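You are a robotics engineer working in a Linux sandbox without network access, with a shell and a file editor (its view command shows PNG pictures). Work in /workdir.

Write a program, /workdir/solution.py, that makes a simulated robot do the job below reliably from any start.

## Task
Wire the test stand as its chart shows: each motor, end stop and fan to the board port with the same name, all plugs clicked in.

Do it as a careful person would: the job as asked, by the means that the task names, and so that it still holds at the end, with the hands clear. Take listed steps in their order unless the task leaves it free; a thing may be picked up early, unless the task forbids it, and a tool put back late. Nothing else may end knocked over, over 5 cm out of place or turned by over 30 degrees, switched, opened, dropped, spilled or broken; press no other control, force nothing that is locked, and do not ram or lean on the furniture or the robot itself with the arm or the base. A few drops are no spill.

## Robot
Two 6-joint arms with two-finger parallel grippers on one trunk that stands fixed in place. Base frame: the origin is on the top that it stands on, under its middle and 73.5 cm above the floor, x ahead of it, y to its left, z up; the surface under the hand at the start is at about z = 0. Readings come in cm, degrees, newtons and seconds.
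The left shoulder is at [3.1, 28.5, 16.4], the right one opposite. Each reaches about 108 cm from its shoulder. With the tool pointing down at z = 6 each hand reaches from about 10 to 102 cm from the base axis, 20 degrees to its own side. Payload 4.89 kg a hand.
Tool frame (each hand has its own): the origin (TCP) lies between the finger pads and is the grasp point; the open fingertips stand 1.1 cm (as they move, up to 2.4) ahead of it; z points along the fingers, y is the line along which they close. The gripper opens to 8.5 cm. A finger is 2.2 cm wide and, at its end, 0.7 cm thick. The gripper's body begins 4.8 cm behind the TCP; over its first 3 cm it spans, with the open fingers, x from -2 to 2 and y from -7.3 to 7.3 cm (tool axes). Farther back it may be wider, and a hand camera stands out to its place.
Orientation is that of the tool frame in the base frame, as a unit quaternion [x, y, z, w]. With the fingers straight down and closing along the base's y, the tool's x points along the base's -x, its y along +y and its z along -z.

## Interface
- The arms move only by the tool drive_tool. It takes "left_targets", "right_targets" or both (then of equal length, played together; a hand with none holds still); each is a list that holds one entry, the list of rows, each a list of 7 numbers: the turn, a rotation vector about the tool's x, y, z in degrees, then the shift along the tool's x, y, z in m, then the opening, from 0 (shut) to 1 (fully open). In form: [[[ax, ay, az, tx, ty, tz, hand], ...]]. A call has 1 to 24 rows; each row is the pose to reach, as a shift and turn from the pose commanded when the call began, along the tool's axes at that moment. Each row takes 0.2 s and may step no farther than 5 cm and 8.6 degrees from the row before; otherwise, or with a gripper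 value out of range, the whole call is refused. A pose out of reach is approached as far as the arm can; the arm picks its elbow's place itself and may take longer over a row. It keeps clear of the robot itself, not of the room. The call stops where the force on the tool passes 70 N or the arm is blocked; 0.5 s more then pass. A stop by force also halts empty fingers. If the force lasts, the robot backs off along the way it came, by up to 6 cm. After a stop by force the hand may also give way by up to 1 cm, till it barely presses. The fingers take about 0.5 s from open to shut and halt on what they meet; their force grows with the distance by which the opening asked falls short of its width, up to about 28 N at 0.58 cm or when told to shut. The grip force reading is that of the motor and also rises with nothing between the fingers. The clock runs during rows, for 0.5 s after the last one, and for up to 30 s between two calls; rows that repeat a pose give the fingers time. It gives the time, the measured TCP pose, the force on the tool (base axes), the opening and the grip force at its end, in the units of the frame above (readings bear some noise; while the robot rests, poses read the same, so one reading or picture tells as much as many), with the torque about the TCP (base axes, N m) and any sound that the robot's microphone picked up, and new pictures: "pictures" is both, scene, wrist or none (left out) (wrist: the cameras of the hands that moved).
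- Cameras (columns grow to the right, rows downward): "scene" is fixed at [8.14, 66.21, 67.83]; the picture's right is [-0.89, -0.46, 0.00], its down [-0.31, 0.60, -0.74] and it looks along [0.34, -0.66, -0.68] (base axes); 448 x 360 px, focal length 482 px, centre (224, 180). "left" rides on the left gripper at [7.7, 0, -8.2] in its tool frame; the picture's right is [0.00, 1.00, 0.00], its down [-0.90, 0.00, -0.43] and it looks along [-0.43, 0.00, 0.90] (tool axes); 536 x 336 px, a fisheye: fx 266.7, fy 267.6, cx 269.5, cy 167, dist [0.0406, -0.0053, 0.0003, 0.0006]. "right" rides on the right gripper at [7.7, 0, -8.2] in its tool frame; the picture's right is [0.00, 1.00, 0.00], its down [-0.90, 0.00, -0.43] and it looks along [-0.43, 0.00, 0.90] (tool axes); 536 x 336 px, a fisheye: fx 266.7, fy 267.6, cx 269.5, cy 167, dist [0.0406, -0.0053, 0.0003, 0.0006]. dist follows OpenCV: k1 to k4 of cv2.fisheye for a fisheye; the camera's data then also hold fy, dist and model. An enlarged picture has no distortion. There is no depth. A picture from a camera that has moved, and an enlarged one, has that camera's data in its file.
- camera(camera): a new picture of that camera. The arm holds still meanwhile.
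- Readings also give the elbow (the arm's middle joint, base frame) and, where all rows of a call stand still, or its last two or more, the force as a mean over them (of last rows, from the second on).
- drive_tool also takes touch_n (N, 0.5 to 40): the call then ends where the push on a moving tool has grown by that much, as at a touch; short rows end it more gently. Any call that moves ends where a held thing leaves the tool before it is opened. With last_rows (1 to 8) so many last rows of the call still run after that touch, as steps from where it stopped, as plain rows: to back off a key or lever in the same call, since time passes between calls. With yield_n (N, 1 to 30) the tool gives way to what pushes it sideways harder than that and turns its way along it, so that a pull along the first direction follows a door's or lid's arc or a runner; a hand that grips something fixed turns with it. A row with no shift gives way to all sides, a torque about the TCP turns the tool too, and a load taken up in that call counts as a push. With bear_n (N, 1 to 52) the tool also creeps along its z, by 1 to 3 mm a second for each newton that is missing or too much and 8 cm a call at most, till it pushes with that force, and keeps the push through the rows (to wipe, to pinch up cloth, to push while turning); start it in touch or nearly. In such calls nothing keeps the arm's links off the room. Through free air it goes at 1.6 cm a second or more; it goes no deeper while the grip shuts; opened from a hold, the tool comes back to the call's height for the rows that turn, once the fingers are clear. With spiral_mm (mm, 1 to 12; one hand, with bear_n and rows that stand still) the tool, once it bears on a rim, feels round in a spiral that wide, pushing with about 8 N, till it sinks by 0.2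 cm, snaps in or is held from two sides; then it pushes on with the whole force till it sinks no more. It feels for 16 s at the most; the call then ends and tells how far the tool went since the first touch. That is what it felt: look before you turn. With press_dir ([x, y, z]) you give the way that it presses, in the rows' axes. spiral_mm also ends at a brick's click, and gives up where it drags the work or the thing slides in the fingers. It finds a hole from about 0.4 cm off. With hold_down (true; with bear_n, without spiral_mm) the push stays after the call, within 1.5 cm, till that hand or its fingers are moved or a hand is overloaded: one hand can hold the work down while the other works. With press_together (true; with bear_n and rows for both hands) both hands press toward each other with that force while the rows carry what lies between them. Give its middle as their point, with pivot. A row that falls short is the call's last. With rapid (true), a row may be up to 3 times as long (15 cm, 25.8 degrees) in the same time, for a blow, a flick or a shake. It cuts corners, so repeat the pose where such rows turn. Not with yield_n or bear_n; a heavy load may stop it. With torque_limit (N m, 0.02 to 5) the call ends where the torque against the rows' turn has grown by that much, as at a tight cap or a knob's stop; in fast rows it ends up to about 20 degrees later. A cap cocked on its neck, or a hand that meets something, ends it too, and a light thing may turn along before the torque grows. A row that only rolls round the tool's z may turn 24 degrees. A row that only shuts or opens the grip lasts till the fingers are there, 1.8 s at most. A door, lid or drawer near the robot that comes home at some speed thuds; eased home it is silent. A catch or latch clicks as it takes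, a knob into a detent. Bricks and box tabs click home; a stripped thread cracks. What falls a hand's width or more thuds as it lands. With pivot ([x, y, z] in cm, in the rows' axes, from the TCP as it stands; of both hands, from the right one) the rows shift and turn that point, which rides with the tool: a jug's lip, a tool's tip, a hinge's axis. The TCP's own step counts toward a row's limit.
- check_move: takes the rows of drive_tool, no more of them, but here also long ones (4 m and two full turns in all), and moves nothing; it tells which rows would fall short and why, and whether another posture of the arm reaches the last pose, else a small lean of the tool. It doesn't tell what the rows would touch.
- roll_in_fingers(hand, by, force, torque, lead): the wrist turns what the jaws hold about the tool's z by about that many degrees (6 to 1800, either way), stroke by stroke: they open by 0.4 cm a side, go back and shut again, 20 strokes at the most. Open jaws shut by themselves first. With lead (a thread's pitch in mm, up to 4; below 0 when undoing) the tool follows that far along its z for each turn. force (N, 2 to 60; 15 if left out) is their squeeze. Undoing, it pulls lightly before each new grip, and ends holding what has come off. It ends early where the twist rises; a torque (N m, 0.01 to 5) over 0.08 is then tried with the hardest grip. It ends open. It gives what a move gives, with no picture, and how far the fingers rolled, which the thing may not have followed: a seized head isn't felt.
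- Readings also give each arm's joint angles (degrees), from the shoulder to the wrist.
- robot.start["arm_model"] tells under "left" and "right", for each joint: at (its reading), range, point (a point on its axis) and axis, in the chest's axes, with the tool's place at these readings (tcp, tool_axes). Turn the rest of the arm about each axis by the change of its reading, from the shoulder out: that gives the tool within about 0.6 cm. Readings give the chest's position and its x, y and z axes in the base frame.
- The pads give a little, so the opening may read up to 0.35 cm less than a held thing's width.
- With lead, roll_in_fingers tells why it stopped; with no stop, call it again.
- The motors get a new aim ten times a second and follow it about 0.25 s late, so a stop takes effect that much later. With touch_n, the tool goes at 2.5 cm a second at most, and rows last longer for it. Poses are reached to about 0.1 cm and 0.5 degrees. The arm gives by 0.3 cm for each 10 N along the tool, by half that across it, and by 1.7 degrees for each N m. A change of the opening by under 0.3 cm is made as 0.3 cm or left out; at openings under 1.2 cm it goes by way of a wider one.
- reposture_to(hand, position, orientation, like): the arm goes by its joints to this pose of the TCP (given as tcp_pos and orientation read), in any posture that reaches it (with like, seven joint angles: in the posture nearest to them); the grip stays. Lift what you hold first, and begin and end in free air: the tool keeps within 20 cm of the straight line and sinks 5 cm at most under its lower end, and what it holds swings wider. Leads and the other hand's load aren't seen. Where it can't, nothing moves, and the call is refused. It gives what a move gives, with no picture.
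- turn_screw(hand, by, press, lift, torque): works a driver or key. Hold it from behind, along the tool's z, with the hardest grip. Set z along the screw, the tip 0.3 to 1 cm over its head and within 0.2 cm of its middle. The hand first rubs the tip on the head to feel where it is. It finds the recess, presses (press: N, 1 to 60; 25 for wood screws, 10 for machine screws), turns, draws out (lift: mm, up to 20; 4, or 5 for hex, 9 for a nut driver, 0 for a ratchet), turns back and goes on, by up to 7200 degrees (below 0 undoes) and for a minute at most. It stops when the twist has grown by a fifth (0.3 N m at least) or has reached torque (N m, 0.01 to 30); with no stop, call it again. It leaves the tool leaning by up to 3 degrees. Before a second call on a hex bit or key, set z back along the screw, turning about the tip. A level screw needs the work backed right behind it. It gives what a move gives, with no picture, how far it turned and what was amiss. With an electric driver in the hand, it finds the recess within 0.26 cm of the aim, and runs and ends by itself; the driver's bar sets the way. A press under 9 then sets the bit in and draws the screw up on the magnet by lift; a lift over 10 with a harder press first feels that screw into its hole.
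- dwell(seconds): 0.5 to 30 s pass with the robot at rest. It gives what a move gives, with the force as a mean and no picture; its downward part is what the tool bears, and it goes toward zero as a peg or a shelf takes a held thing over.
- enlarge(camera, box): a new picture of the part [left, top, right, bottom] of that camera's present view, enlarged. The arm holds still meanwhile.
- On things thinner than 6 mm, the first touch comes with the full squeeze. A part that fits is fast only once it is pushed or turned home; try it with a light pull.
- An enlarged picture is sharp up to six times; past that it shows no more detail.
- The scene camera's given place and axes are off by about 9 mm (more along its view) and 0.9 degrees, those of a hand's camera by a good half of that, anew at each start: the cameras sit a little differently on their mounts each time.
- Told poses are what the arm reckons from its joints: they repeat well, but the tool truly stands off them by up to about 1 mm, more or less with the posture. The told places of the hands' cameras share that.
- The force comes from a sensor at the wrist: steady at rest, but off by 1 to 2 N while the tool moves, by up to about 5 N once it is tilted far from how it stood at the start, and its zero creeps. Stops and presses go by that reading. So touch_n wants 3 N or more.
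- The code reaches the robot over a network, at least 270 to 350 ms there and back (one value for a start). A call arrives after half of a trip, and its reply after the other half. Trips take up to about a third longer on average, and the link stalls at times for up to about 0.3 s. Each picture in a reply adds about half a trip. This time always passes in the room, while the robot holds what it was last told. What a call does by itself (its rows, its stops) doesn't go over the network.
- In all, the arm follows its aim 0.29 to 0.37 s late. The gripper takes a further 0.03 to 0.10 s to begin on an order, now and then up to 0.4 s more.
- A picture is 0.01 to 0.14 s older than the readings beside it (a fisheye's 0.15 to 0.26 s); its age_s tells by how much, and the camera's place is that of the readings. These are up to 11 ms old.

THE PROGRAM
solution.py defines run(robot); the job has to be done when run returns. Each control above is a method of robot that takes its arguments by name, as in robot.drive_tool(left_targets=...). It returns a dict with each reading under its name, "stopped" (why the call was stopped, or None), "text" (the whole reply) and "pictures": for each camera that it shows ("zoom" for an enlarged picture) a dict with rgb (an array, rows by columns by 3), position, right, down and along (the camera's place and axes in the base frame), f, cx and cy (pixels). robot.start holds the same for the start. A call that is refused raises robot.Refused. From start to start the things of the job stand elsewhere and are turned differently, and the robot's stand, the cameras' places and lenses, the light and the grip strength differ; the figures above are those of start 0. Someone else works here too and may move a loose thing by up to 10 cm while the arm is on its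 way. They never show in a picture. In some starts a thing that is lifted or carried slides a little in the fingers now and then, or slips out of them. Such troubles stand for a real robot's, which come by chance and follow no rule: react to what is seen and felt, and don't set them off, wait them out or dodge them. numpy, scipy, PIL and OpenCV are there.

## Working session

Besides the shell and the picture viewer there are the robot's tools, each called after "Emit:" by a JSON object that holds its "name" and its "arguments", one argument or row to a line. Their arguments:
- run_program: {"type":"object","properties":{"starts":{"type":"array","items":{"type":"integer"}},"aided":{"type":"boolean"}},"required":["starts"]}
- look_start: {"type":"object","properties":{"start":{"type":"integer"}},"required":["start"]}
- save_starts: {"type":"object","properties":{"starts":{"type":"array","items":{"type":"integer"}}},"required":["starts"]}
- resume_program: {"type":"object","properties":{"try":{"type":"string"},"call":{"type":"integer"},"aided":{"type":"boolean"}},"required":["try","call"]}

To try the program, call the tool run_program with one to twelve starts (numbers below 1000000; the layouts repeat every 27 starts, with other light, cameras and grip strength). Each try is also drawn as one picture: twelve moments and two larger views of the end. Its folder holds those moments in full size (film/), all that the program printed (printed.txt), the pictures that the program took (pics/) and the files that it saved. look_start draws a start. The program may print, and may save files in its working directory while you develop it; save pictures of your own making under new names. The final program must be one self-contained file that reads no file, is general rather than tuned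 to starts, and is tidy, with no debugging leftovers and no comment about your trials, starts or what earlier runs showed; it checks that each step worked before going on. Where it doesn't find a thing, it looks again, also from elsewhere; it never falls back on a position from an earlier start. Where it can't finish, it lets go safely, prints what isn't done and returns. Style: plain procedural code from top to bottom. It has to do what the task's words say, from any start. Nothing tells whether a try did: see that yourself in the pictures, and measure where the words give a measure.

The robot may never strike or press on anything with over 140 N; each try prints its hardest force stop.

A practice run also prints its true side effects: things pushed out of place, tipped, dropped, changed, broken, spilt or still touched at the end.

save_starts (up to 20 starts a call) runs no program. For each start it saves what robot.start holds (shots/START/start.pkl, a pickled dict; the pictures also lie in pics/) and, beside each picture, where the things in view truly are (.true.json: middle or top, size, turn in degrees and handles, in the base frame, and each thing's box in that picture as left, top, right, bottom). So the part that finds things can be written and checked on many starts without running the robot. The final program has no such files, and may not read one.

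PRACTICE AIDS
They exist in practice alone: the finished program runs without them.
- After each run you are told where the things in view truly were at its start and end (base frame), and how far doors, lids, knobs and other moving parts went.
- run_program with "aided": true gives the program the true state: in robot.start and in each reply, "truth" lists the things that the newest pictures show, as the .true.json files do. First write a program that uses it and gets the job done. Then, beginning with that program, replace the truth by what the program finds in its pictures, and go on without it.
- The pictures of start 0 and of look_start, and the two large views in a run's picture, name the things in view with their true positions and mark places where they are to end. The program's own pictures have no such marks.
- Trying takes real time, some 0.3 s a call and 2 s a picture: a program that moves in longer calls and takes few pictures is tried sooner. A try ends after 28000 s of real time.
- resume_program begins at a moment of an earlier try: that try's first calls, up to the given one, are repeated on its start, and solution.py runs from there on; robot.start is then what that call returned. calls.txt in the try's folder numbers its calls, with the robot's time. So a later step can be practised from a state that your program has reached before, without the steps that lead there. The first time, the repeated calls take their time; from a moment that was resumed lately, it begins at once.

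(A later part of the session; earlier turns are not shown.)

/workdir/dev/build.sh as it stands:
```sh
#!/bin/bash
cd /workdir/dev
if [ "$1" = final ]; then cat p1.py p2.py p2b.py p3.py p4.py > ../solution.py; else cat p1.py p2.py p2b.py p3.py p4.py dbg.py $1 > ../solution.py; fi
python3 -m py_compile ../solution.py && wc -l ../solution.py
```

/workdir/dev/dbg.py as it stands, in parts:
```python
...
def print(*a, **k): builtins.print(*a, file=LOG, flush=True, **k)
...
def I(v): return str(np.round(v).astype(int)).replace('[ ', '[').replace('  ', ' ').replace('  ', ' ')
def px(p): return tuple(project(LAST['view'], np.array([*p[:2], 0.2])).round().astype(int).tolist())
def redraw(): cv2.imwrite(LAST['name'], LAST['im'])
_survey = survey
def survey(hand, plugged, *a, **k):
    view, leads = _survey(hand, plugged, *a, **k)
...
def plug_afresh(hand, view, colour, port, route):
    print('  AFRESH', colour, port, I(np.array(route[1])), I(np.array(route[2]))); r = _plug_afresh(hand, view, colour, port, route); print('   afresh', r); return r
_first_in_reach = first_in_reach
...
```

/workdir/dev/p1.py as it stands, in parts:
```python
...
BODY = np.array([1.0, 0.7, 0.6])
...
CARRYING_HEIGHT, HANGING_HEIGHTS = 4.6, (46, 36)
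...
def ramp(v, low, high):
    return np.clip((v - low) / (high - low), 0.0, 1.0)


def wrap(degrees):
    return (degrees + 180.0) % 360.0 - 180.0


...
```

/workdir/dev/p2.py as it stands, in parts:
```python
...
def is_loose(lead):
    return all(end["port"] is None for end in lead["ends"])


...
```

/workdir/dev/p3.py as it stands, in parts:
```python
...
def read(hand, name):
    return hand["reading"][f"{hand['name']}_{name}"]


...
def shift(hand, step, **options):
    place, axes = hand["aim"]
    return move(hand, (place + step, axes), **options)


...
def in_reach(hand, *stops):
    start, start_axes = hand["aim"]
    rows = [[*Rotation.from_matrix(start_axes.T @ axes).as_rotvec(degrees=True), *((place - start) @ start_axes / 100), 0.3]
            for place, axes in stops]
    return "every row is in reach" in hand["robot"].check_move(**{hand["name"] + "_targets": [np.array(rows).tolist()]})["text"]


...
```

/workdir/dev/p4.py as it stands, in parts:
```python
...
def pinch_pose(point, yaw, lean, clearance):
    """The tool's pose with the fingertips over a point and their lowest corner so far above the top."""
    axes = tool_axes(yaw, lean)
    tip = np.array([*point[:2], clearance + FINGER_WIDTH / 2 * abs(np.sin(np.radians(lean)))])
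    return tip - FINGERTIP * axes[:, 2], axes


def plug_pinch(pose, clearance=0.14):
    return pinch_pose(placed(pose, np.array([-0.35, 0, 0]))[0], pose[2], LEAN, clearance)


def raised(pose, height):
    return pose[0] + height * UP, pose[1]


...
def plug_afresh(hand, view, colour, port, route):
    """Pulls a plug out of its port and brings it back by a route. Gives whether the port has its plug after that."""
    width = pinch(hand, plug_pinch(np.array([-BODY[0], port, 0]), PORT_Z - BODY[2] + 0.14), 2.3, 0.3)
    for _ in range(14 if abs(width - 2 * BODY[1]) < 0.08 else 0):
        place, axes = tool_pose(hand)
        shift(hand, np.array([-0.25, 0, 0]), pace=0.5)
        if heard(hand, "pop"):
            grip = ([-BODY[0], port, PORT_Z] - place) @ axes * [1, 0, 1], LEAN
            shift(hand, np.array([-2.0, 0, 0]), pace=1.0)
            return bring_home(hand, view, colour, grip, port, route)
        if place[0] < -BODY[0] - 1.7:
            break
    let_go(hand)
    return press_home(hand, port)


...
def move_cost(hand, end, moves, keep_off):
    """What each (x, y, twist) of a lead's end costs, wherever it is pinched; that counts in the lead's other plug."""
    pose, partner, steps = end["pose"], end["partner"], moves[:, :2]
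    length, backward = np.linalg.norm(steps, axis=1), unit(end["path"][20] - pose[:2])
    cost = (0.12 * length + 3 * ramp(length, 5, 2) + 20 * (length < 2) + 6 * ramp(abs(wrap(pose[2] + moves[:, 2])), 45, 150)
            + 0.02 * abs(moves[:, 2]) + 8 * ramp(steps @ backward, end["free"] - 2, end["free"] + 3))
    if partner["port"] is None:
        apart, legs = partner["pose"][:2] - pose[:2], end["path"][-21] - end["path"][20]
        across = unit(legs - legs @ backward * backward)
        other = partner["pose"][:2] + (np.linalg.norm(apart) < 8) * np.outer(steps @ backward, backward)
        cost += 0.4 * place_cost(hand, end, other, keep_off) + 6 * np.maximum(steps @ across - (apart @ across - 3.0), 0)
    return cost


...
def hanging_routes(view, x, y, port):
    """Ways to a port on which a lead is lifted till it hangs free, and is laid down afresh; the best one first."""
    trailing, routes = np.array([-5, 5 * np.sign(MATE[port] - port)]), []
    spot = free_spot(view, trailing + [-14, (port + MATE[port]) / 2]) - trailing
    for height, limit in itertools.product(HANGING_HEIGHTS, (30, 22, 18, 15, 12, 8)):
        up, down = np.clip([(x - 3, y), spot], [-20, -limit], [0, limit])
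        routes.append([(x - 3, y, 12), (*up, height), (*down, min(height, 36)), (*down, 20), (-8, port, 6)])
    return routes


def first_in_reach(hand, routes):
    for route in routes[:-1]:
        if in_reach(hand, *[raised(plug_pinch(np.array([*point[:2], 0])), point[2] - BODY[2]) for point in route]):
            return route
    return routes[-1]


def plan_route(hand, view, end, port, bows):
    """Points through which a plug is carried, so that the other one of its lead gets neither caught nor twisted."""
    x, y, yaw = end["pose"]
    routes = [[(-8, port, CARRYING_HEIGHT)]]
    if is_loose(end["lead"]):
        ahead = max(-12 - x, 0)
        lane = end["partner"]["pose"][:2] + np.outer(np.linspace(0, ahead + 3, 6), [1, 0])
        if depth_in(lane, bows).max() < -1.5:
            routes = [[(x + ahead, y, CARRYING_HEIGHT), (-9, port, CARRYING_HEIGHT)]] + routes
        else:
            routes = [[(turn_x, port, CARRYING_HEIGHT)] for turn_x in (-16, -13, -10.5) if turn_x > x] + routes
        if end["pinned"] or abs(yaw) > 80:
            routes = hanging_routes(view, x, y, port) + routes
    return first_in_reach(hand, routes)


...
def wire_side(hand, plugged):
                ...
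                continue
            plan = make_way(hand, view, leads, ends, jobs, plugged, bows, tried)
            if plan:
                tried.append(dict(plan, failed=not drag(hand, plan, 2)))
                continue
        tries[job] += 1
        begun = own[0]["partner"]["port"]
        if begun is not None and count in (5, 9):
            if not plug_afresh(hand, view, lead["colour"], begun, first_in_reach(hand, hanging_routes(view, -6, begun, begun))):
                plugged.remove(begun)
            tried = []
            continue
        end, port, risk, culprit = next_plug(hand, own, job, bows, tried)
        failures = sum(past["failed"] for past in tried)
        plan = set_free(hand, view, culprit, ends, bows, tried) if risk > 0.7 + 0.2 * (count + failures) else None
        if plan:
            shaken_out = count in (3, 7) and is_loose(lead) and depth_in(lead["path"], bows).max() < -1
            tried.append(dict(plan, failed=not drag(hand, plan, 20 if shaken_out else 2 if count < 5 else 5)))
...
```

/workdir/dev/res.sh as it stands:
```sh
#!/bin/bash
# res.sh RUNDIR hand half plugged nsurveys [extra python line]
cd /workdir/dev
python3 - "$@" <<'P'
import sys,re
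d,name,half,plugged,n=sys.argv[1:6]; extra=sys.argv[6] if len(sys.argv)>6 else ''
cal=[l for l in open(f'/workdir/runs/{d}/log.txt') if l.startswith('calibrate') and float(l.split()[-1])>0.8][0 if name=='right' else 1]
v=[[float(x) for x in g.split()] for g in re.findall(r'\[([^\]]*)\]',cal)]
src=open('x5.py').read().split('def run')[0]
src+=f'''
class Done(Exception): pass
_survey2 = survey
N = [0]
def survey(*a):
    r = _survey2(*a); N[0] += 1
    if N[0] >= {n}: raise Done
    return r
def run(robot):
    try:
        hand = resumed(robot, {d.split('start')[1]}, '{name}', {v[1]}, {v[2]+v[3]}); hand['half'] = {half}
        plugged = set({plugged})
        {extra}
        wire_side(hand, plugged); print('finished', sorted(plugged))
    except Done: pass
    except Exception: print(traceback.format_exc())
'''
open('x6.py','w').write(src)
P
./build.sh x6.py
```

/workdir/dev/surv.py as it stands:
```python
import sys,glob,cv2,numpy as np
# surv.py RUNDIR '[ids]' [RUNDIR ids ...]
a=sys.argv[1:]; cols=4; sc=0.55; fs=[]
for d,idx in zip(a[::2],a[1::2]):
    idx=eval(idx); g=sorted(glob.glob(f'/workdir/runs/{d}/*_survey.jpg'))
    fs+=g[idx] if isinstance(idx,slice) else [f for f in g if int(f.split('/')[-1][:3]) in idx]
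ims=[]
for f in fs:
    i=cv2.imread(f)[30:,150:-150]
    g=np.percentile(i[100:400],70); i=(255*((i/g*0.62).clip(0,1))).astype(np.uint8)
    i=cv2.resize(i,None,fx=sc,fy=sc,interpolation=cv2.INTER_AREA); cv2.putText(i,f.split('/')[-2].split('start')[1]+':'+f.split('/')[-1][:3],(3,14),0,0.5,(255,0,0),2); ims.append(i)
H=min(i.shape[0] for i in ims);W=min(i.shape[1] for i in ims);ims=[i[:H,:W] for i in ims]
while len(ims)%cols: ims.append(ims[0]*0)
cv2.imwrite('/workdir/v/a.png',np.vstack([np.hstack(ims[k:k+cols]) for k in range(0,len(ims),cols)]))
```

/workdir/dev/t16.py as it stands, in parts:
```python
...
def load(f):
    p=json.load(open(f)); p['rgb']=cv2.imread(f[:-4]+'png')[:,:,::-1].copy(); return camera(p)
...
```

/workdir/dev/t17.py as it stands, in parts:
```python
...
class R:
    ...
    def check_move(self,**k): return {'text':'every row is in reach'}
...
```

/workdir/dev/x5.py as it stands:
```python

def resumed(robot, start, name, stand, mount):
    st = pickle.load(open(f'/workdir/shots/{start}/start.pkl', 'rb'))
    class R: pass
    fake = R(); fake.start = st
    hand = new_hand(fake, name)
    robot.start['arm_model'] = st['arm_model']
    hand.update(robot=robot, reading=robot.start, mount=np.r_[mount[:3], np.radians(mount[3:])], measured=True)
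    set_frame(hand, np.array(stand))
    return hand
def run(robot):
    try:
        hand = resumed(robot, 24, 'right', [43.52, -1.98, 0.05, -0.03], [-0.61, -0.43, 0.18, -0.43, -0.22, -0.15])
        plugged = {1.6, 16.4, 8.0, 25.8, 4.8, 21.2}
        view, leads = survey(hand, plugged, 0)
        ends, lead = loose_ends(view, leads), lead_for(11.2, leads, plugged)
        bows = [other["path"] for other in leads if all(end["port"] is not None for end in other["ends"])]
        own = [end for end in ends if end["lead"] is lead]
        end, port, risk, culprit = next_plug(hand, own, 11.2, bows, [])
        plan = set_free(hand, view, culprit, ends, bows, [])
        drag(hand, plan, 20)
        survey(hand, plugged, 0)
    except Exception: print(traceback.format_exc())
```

Emit:
{"name": "resume_program", "arguments": {
  "try": "023_start50",
  "call": 806
}}

```text
start 50: the program ran to its end; ended at 1617 s after 138 calls; force stops 0; side effects: none; picture: runs/029_start50/film.png
truly, at the start (base frame, cm): red fan lead middle [25.1, -0.6, 0.2]; red lead plug middle [34.7, 0.7, 0.6], turned -94.0 degrees; red lead plug middle [34.4, -3.1, 0.6], turned -94.0 degrees; yellow end stop lead middle [19.9, -29.3, 0.4]; yellow lead plug middle [30.1, -31.2, 0.6], turned -109.0 degrees; yellow lead plug middle [27.0, -34.7, 0.6], turned -109.0 degrees; black motor lead middle [21.2, -8.6, 0.2]; black lead plug middle [30.6, -6.8, 0.6], turned -91.0 degrees; black lead plug middle [30.6, -10.6, 0.6], turned -91.0 degrees; black motor lead middle [29.6, 21.6, 0.2]; black lead plug middle [39.1, 20.1, 0.6], turned -111.0 degrees; black lead plug middle [37.7, 16.5, 0.6], turned -111.0 degrees; black motor lead middle [29.2, -18.5, 0.2]; black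 lead plug middle [37.6, -17.5, 0.6], turned -71.0 degrees; black lead plug middle [38.8, -21.0, 0.6], turned -71.0 degrees; black motor lead middle [24.9, -41.1, 0.2]
truly, at the end (base frame, cm): red fan lead middle [34.6, 8.7, 1.7]; red lead plug middle [42.6, 18.4, 3.0], turned -90.0 degrees; red lead plug middle [42.6, -0.8, 3.0], turned -90.0 degrees; yellow end stop lead middle [34.4, -28.8, 1.4]; yellow lead plug middle [42.7, -20.0, 3.0], turned -89.0 degrees; yellow lead plug middle [42.6, -37.8, 3.0], turned -91.0 degrees; black motor lead middle [33.9, -3.1, 1.5]; black lead plug middle [42.6, 4.4, 3.0], turned -88.0 degrees; black lead plug middle [42.6, -10.4, 3.0], turned -91.0 degrees; black motor lead middle [34.1, 0.8, 1.6]; black lead plug middle [42.5, 9.2, 3.0], turned -88.0 degrees; black lead plug middle [42.6, -7.2, 3.0], turned -91.0 degrees; black motor lead middle [34.4, -19.8, 1.5]; black lead plug middle [42.6, -13.6, 3.0], turned -89.0 degrees; black lead plug middle [42.7, -28.4, 3.0], turned -90.0 degrees; black motor lead middle [34.1, -25.0, 1.7]
```

```bash
cd /workdir; python3 dev/lg.py 029_start50 0 99 f | cut -c1-600; python3 dev/surv.py 029_start50 'slice(0,8)'
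```

```text
#1 t=1361 r [-18 -9 102] [-22 -12 102] Pr [-18 -9 102] -30.4 w1.39 h3 0.06,0.08,0.16 p8 q0.81 h4 0.06,0.00,-0.04 p1 q0.81 port 0.05,0.06 q0.94 clicked -0.08:1 0.13:4 0.22:7 0.35:9 0.63:10 0.78:11!snap 0.79:2
#5 t=1427 r -30.4 [-23 -20 160]? AFRESH red -30.4 [-9 -8 46] [-14 -8 36] w1.45 heard pop short@-10.2,-23.4,24.8 touch@-10.3,-23.4,3.1 afresh False
#6 t=1482 r [-10 -23 0] [-16 -23 174] | r -30.4 [-22 -22 173]? j-11.2 12.0:[-22 -22 173]>-11.2 plan r [-22 -22 173] c13k6 D [-17 -23 -7] [-20 -18 -77] touch@-17.1,-22.6,3.7 w0.0 XX
#7 t=1502 r [-10 -23 0] [-16 -23 172] | r -30.4 [-22 -23 -179]? j-11.2 4.0:[-22 -23 -179]>-11.2 plan r [-22 -23 -179] c20k4 D [-18 -23 1] [-23 -20 -69] w0.53
#8 t=1535 r [-22 -21 138] [-15 -25 -6] | r -30.4 [-19 -23 -15]? j-11.2 6.0:[-19 -23 -15]>-11.2 plan r [-19 -23 -15] c14k10 D [-22 -20 -12] [-19 -17 -12] touch@-21.8,-20.4,3.6 w0.0 XX
#9 t=1560 r [-22 -21 140] [-16 -25 -7] | r -30.4 [-18 -23 -23]? j-11.2 6.0:[-18 -23 -23]>-11.2 plan r [-18 -23 -23] c16k18 D [-20 -23 -39] [-17 -20 -39] w0.2
#10 t=1591 r [-13 -23 -20] [-19 -18 138] | r -30.4 [-25 -14 142]? j-11.2 12.0:[-25 -14 142]>-11.2 plan r [-25 -14 142] c19k4 D [-22 -16 -38] [-19 -13 -108] w0.0 XX
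#11 t=1616 r [-13 -23 -20] [-19 -18 138] | r -30.4 [-25 -13 139]? 
```

View /workdir/v/a.png

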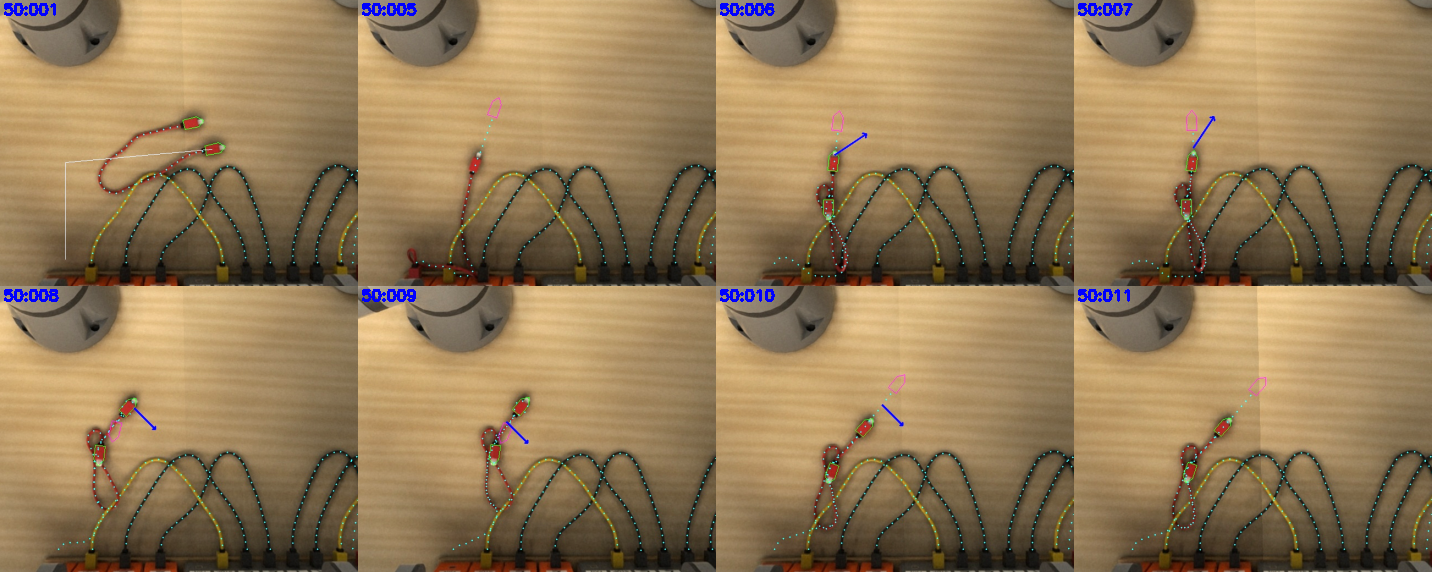

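```bash
cd /workdir/dev; python3 - <<'E'
s=open('p4.py').read()
def rep(a,b,n=1):
    global s
    assert s.count(a)==n,(a,s.count(a))
    s=s.replace(a,b)
rep('''routes.append([(x - 3, y, 12), (*up, height), (*down, min(height, 36)), (*down, 20), (-8, port, 6)])''',
    '''routes.append([(*up, 12), (*up, height), (*down, min(height, 36)), (*down, 20), (-8, down[1] / 2 + port / 2, 10), (-7, port, 5)])''') if False else None
rep('''routes.append([(x - 3, y, 12), (*up, height),''','''routes.append([(*up, 12), (*up, height),''')
rep('''def first_in_reach(hand, routes):
    for route in routes[:-1]:
        if in_reach(hand, *[raised(plug_pinch(np.array([*point[:2], 0])), point[2] - BODY[2]) for point in route]):
            return route
    return routes[-1]
''','''def first_in_reach(hand, routes, port):
    """The first of some routes that the arm can follow, else the straight way to a port."""
    for route in routes:
        if in_reach(hand, *[raised(plug_pinch(np.array([*point[:2], 0])), point[2] - BODY[2]) for point in route]):
            return route
    return [(-8, port, CARRYING_HEIGHT)]
''')
rep('''    routes = [[(-8, port, CARRYING_HEIGHT)]]
    if is_loose(end["lead"]):''','''    routes = []
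    if is_loose(end["lead"]):''')
rep('''(-9, port, CARRYING_HEIGHT)]] + routes''','''(-9, port, CARRYING_HEIGHT)]]''')
rep('''if turn_x > x] + routes''','''if turn_x > x]''')
rep('''    return first_in_reach(hand, routes)''','''    return first_in_reach(hand, routes, port)''')
rep('''            if not plug_afresh(hand, view, lead["colour"], begun, first_in_reach(hand, hanging_routes(view, -6, begun, begun))):
''','''            route = first_in_reach(hand, hanging_routes(view, -5, begun, begun), begun)
            if not plug_afresh(hand, view, lead["colour"], begun, route):
''')
rep('''            shift(hand, np.array([-2.0, 0, 0]), pace=1.0)
''','''            shift(hand, np.array([-3.0, 0, 0]), pace=1.0)
''')
open('p4.py','w').write(s)
s=open('dbg.py').read()
rep('''def first_in_reach(hand, routes):
    r = _first_in_reach(hand, routes)
    if len(routes[0]) > 3''','''def first_in_reach(hand, routes, port):
    r = _first_in_reach(hand, routes, port)
    if routes and len(routes[0]) > 3''')
rep('''print('  AFRESH', colour, port, I(np.array(route[1])), I(np.array(route[2])))''','''print('  AFRESH', colour, port, I(np.array(route[1:3]).ravel()))''')
open('dbg.py','w').write(s)
E
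./res.sh 023_start50 left -1 '[1.6,16.4,8.0,25.8,4.8,21.2,11.2,30.4,-1.6,-16.4,-8.0,-25.8,-4.8,-21.2]' 8 "view, leads = survey(hand, plugged, 0); end = max([e for e in loose_ends(view, leads) if e['colour']=='red'], key=lambda e: e['pose'][0]); plug_in(hand, view, end, -30.4, [(-16,-30.4,4.6)]); plugged.add(-30.4); view, leads = survey(hand, plugged, 0); plug_afresh(hand, view, 'red', -30.4, first_in_reach(hand, hanging_routes(view, -5, -30.4, -30.4), -30.4)) or plugged.remove(-30.4)"
```

```text
1544 ../solution.py
```

Emit:
{"name": "resume_program", "arguments": {
  "try": "023_start50",
  "call": 806
}}

```text
start 50: the program ran to its end; ended at 1692 s after 163 calls; force stops 0; side effects: none; picture: runs/030_start50/film.png
truly, at the start (base frame, cm): red fan lead middle [25.1, -0.6, 0.2]; red lead plug middle [34.7, 0.7, 0.6], turned -94.0 degrees; red lead plug middle [34.4, -3.1, 0.6], turned -94.0 degrees; yellow end stop lead middle [19.9, -29.3, 0.4]; yellow lead plug middle [30.1, -31.2, 0.6], turned -109.0 degrees; yellow lead plug middle [27.0, -34.7, 0.6], turned -109.0 degrees; black motor lead middle [21.2, -8.6, 0.2]; black lead plug middle [30.6, -6.8, 0.6], turned -91.0 degrees; black lead plug middle [30.6, -10.6, 0.6], turned -91.0 degrees; black motor lead middle [29.6, 21.6, 0.2]; black lead plug middle [39.1, 20.1, 0.6], turned -111.0 degrees; black lead plug middle [37.7, 16.5, 0.6], turned -111.0 degrees; black motor lead middle [29.2, -18.5, 0.2]; black lead plug middle [37.6, -17.5, 0.6], turned -71.0 degrees; black lead plug middle [38.8, -21.0, 0.6], turned -71.0 degrees; black motor lead middle [24.9, -41.1, 0.2]
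truly, at the end (base frame, cm): red fan lead middle [34.6, 8.7, 1.7]; red lead plug middle [42.6, 18.4, 3.0], turned -90.0 degrees; red lead plug middle [42.6, -0.8, 3.0], turned -90.0 degrees; yellow end stop lead middle [34.4, -28.7, 1.5]; yellow lead plug middle [42.6, -20.0, 3.0], turned -89.0 degrees; yellow lead plug middle [42.6, -37.8, 3.0], turned -92.0 degrees; black motor lead middle [33.9, -3.1, 1.5]; black lead plug middle [42.6, 4.4, 3.0], turned -88.0 degrees; black lead plug middle [42.6, -10.4, 3.0], turned -91.0 degrees; black motor lead middle [34.1, 0.8, 1.6]; black lead plug middle [42.5, 9.2, 3.0], turned -88.0 degrees; black lead plug middle [42.6, -7.2, 3.0], turned -91.0 degrees; black motor lead middle [34.4, -19.8, 1.5]; black lead plug middle [42.6, -13.6, 3.0], turned -89.0 degrees; black lead plug middle [42.7, -28.4, 3.0], turned -90.0 degrees; black motor lead middle [34.1, -25.0, 1.7]
```

```bash
cd /workdir; python3 dev/lg.py 030_start50 0 99 f | cut -c1-600; python3 dev/surv.py 030_start50 'slice(0,8)'
```

```text
#1 t=1361 r [-18 -9 102] [-22 -12 102] Pr [-18 -9 102] -30.4 w1.39 h3 0.06,0.06,0.18 p7 q0.79 h4 0.06,0.00,-0.04 p2 q0.82 port 0.05,0.06 q0.95 clicked -0.06:2 0.11:4 0.21:8 0.35:10 0.62:9 0.80:11!snap 0.80:4
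#5 t=1426 r -30.4 [-14 -14 74]? AFRESH red -30.4 [-8 -15 46 -14 -15 36] w1.39 heard pop h6 -0.17,0.09,-0.12 p1 q0.79 port 0.05,0.02 q0.96 clicked -0.11:2 0.10:2 0.31:4 0.42:7 0.56:9 0.74:10 0.97:13!snap 0.97:2 afresh True
#7 t=1526 r [-15 -16 -160] -30.4 j-11.2 2.0:[-15 -16 -160]>-11.2 plan r [-15 -16 -160] c10k10 D [-9 -15 -5] [-12 -15 -5] w0.2
#8 t=1557 r [-18 -14 170] -30.4 j-11.2 8.0:[-18 -14 170]>-11.2 plan r [-18 -14 170] c5k0 D [-18 -14 -10] [-21 -19 -80] w1.39
#9 t=1589 r [-21 -19 168] -30.4 j-11.2 8.0:[-21 -19 168]>-11.2 plan r [-21 -19 168] c7k4 D [-17 -20 -5] [-16 -24 -75] w0.2
#10 t=1622 r [-19 -23 154] -30.4 j-11.2 8.0:[-19 -23 154]>-11.2 plan r [-19 -23 154] c6k0 D [-19 -23 -26] [-15 -26 -96] w1.39
#11 t=1656 r [-17 -26 144] -30.4 j-11.2 8.0:[-17 -26 144]>-11.2 plan r [-17 -26 144] c7k4 D [-14 -28 -20] [-9 -31 -90] w0.23
#12 t=1691 r [-11 -29 116] -30.4 
```

View /workdir/v/a.png

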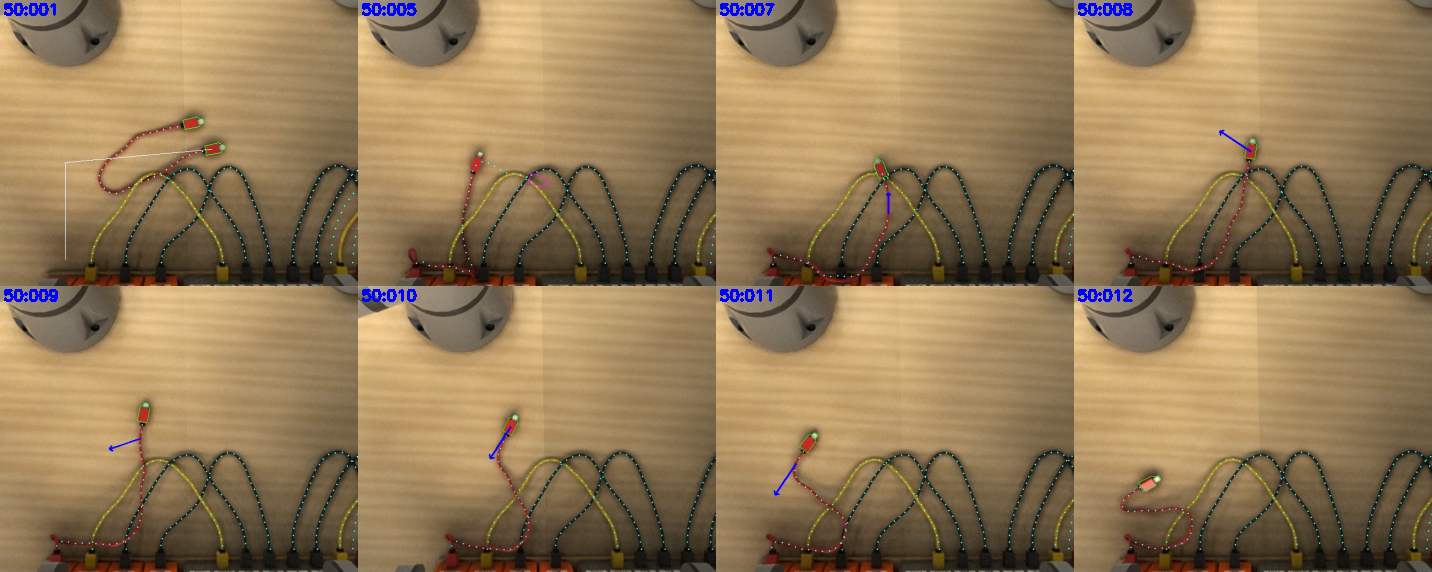

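```bash
cd /workdir/dev; python3 - <<'E'
import pickle
st=pickle.load(open('../shots/50/start.pkl','rb'))
for n in ('left','right'): print(n, st['arm_model'][n]['range'], st['arm_model'][n]['at'])
E
./res.sh 023_start50 left -1 '[]' 1 "probe(hand)"; python3 - <<'E'
s=open('/workdir/dev/x6.py').read()
s+='''
def probe(hand):
    print(hand['reading']['left_joint angles'])
    for x, y in ((-18, -14), (-15, -26), (-12, -6), (-22, -20)):
        for lean in (14, 4):
            out = []
            for yaw in (-175, -150, -120, 100, 125, 150, 175):
                pose = pinch_pose((x, y), yaw, lean, 0.14)
                start, start_axes = hand["aim"]
                rows = [[*Rotation.from_matrix(start_axes.T @ axes).as_rotvec(degrees=True), *((place - start) @ start_axes / 100), 0.3] for place, axes in (raised(pose, 12), pose, raised(pose, 12))]
                t = hand["robot"].check_move(left_targets=[np.array(rows).tolist()])["text"]
                out.append(f"{yaw}:" + ('ok' if 'every row' in t else t[t.index('(') + 1:][:62].replace('the arm would', '').replace('\\n', ' ')))
            print(x, y, lean, ' | '.join(out))
    raise Done
'''
open('/workdir/dev/x6.py','w').write(s)
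E
./build.sh x6.py
```

```text
left [[-170.0, 170.0], [-95.0, 112.0], [0.0, 0.0], [2.0, 164.0], [-66.0, 273.0], [-170.0, 170.0], [-175.0, 175.0]] [27.35, 19.46, 0.0, 68.89, 88.36, 90.0, 27.37]
right [[-170.0, 170.0], [-95.0, 112.0], [0.0, 0.0], [2.0, 164.0], [-66.0, 273.0], [-170.0, 170.0], [-175.0, 175.0]] [-17.39, -16.98, 0.0, 103.38, 86.56, 90.11, -17.53]
1544 ../solution.py
1558 ../solution.py
```

Emit:
{"name": "resume_program", "arguments": {
  "try": "023_start50",
  "call": 806
}}

```text
start 50: the program ran to its end; ended at 1378 s after 56 calls; force stops 0; side effects: none; picture: runs/031_start50/film.png
truly, at the start (base frame, cm): red fan lead middle [25.1, -0.6, 0.2]; red lead plug middle [34.7, 0.7, 0.6], turned -94.0 degrees; red lead plug middle [34.4, -3.1, 0.6], turned -94.0 degrees; yellow end stop lead middle [19.9, -29.3, 0.4]; yellow lead plug middle [30.1, -31.2, 0.6], turned -109.0 degrees; yellow lead plug middle [27.0, -34.7, 0.6], turned -109.0 degrees; black motor lead middle [21.2, -8.6, 0.2]; black lead plug middle [30.6, -6.8, 0.6], turned -91.0 degrees; black lead plug middle [30.6, -10.6, 0.6], turned -91.0 degrees; black motor lead middle [29.6, 21.6, 0.2]; black lead plug middle [39.1, 20.1, 0.6], turned -111.0 degrees; black lead plug middle [37.7, 16.5, 0.6], turned -111.0 degrees; black motor lead middle [29.2, -18.5, 0.2]; black lead plug middle [37.6, -17.5, 0.6], turned -71.0 degrees; black lead plug middle [38.8, -21.0, 0.6], turned -71.0 degrees; black motor lead middle [24.9, -41.1, 0.2]
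truly, at the end (base frame, cm): red fan lead middle [34.6, 8.7, 1.7]; red lead plug middle [42.6, 18.4, 3.0], turned -90.0 degrees; red lead plug middle [42.6, -0.8, 3.0], turned -90.0 degrees; yellow end stop lead middle [34.4, -28.9, 1.6]; yellow lead plug middle [42.7, -20.0, 3.0], turned -90.0 degrees; yellow lead plug middle [42.6, -37.8, 3.0], turned -91.0 degrees; black motor lead middle [33.9, -3.1, 1.5]; black lead plug middle [42.6, 4.4, 3.0], turned -88.0 degrees; black lead plug middle [42.6, -10.4, 3.0], turned -91.0 degrees; black motor lead middle [34.1, 0.8, 1.6]; black lead plug middle [42.5, 9.2, 3.0], turned -88.0 degrees; black lead plug middle [42.6, -7.2, 3.0], turned -91.0 degrees; black motor lead middle [34.4, -19.8, 1.5]; black lead plug middle [42.6, -13.6, 3.0], turned -89.0 degrees; black lead plug middle [42.7, -28.4, 3.0], turned -90.0 degrees; black motor lead middle [34.1, -25.0, 1.6]
```

```bash
cd /workdir; cat runs/031_start50/log.txt | cut -c1-520
```

```text
[55.0, 38.0, 0.0, 35.2, 65.6, 79.2, 54.3]
-18 -14 14 -175:ok | -150:ok | -120:ok | 100:ok | 125:row 1: joint 6 at its end (1 is at the shoulder); short by 2.0 | 150:row 1: joint 6 at its end (1 is at the shoulder); short by 5.0 | 175:row 1: joint 6 at its end (1 is at the shoulder); short by 7.1
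-18 -14 4 -175:ok | -150:ok | -120:ok | 100:ok | 125:row 1: joint 6 at its end (1 is at the shoulder); short by 2.1 | 150:row 1: joint 6 at its end (1 is at the shoulder); short by 5.2 | 175:row 1: joint 6 at its end (1 is at the shoulder); short by 7.6
-15 -26 14 -175:ok | -150:ok | -120:ok | 100:row 1: joint 3 at its end (1 is at the shoulder); short by 0.8 | 125:row 1: joint 6 at its end (1 is at the shoulder); short by 2.6 | 150:row 1: joint 6 at its end (1 is at the shoulder); short by 5.9 | 175:row 1: joint 6 at its end (1 is at the shoulder); short by 8.3
-15 -26 4 -175:ok | -150:ok | -120:ok | 100:ok | 125:row 1: joint 6 at its end (1 is at the shoulder); short by 2.7 | 150:row 1: joint 6 at its end (1 is at the shoulder); short by 6.1 | 175:row 1: joint 6 at its end (1 is at the shoulder); short by 8.6
-12 -6 14 -175:ok | -150:ok | -120:ok | 100:ok | 125:row 1: joint 6 at its end (1 is at the shoulder); short by 0.8 | 150:row 1: joint 6 at its end (1 is at the shoulder); short by 4.2 | 175:row 1: joint 6 at its end (1 is at the shoulder); short by 6.5
-12 -6 4 -175:ok | -150:ok | -120:ok | 100:ok | 125:row 1: joint 6 at its end (1 is at the shoulder); short by 0.8 | 150:row 1: joint 6 at its end (1 is at the shoulder); short by 4.4 | 175:row 1: joint 6 at its end (1 is at the shoulder); short by 7.0
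-22 -20 14 -175:ok | -150:ok | -120:ok | 100:ok | 125:row 1: joint 6 at its end (1 is at the shoulder); short by 3.0 | 150:row 1: joint 6 at its end (1 is at the shoulder); short by 6.0 | 175:row 1: joint 6 at its end (1 is at the shoulder); short by 8.3
-22 -20 4 -175:ok | -150:ok | -120:ok | 100:ok | 125:row 1: joint 6 at its end (1 is at the shoulder); short by 3.1 | 150:row 1: joint 6 at its end (1 is at the shoulder); short by 6.4 | 175:row 1: joint 6 at its end (1 is at the shoulder); short by 8.7
```

```bash
cd /workdir/dev; python3 - <<'E'
s=open('p4.py').read()
def rep(a,b,n=1):
    global s
    assert s.count(a)==n,(a,s.count(a))
    s=s.replace(a,b)
rep('''    cost = (0.12 * length + 3 * ramp(length, 5, 2) + 20 * (length < 2) + 6 * ramp(abs(wrap(pose[2] + moves[:, 2])), 45, 150)
            + 0.02 * abs(moves[:, 2]) + 8 * ramp(steps @ backward, end["free"] - 2, end["free"] + 3))
''','''    swing = np.degrees(np.arctan2(steps @ [backward[1], -backward[0]], 10))
    askew = abs(wrap(pose[2] + 0.5 * moves[:, 2] + 0.6 * swing))
    cost = (0.12 * length + 3 * ramp(length, 5, 2) + 20 * (length < 2) + 4 * ramp(askew, 45, 150) + 6 * ramp(askew, 90, 180)
            + 0.015 * abs(moves[:, 2]) + 8 * ramp(steps @ backward, end["free"] - 2, end["free"] + 3))
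''')
open('p4.py','w').write(s)
import numpy as np
b=np.array([-1.,0]); print(np.array([0,5.])@[b[1],-b[0]])
E
cp p4.py p4_032.py; ./build.sh
```

```text
5.0
1520 ../solution.py
```

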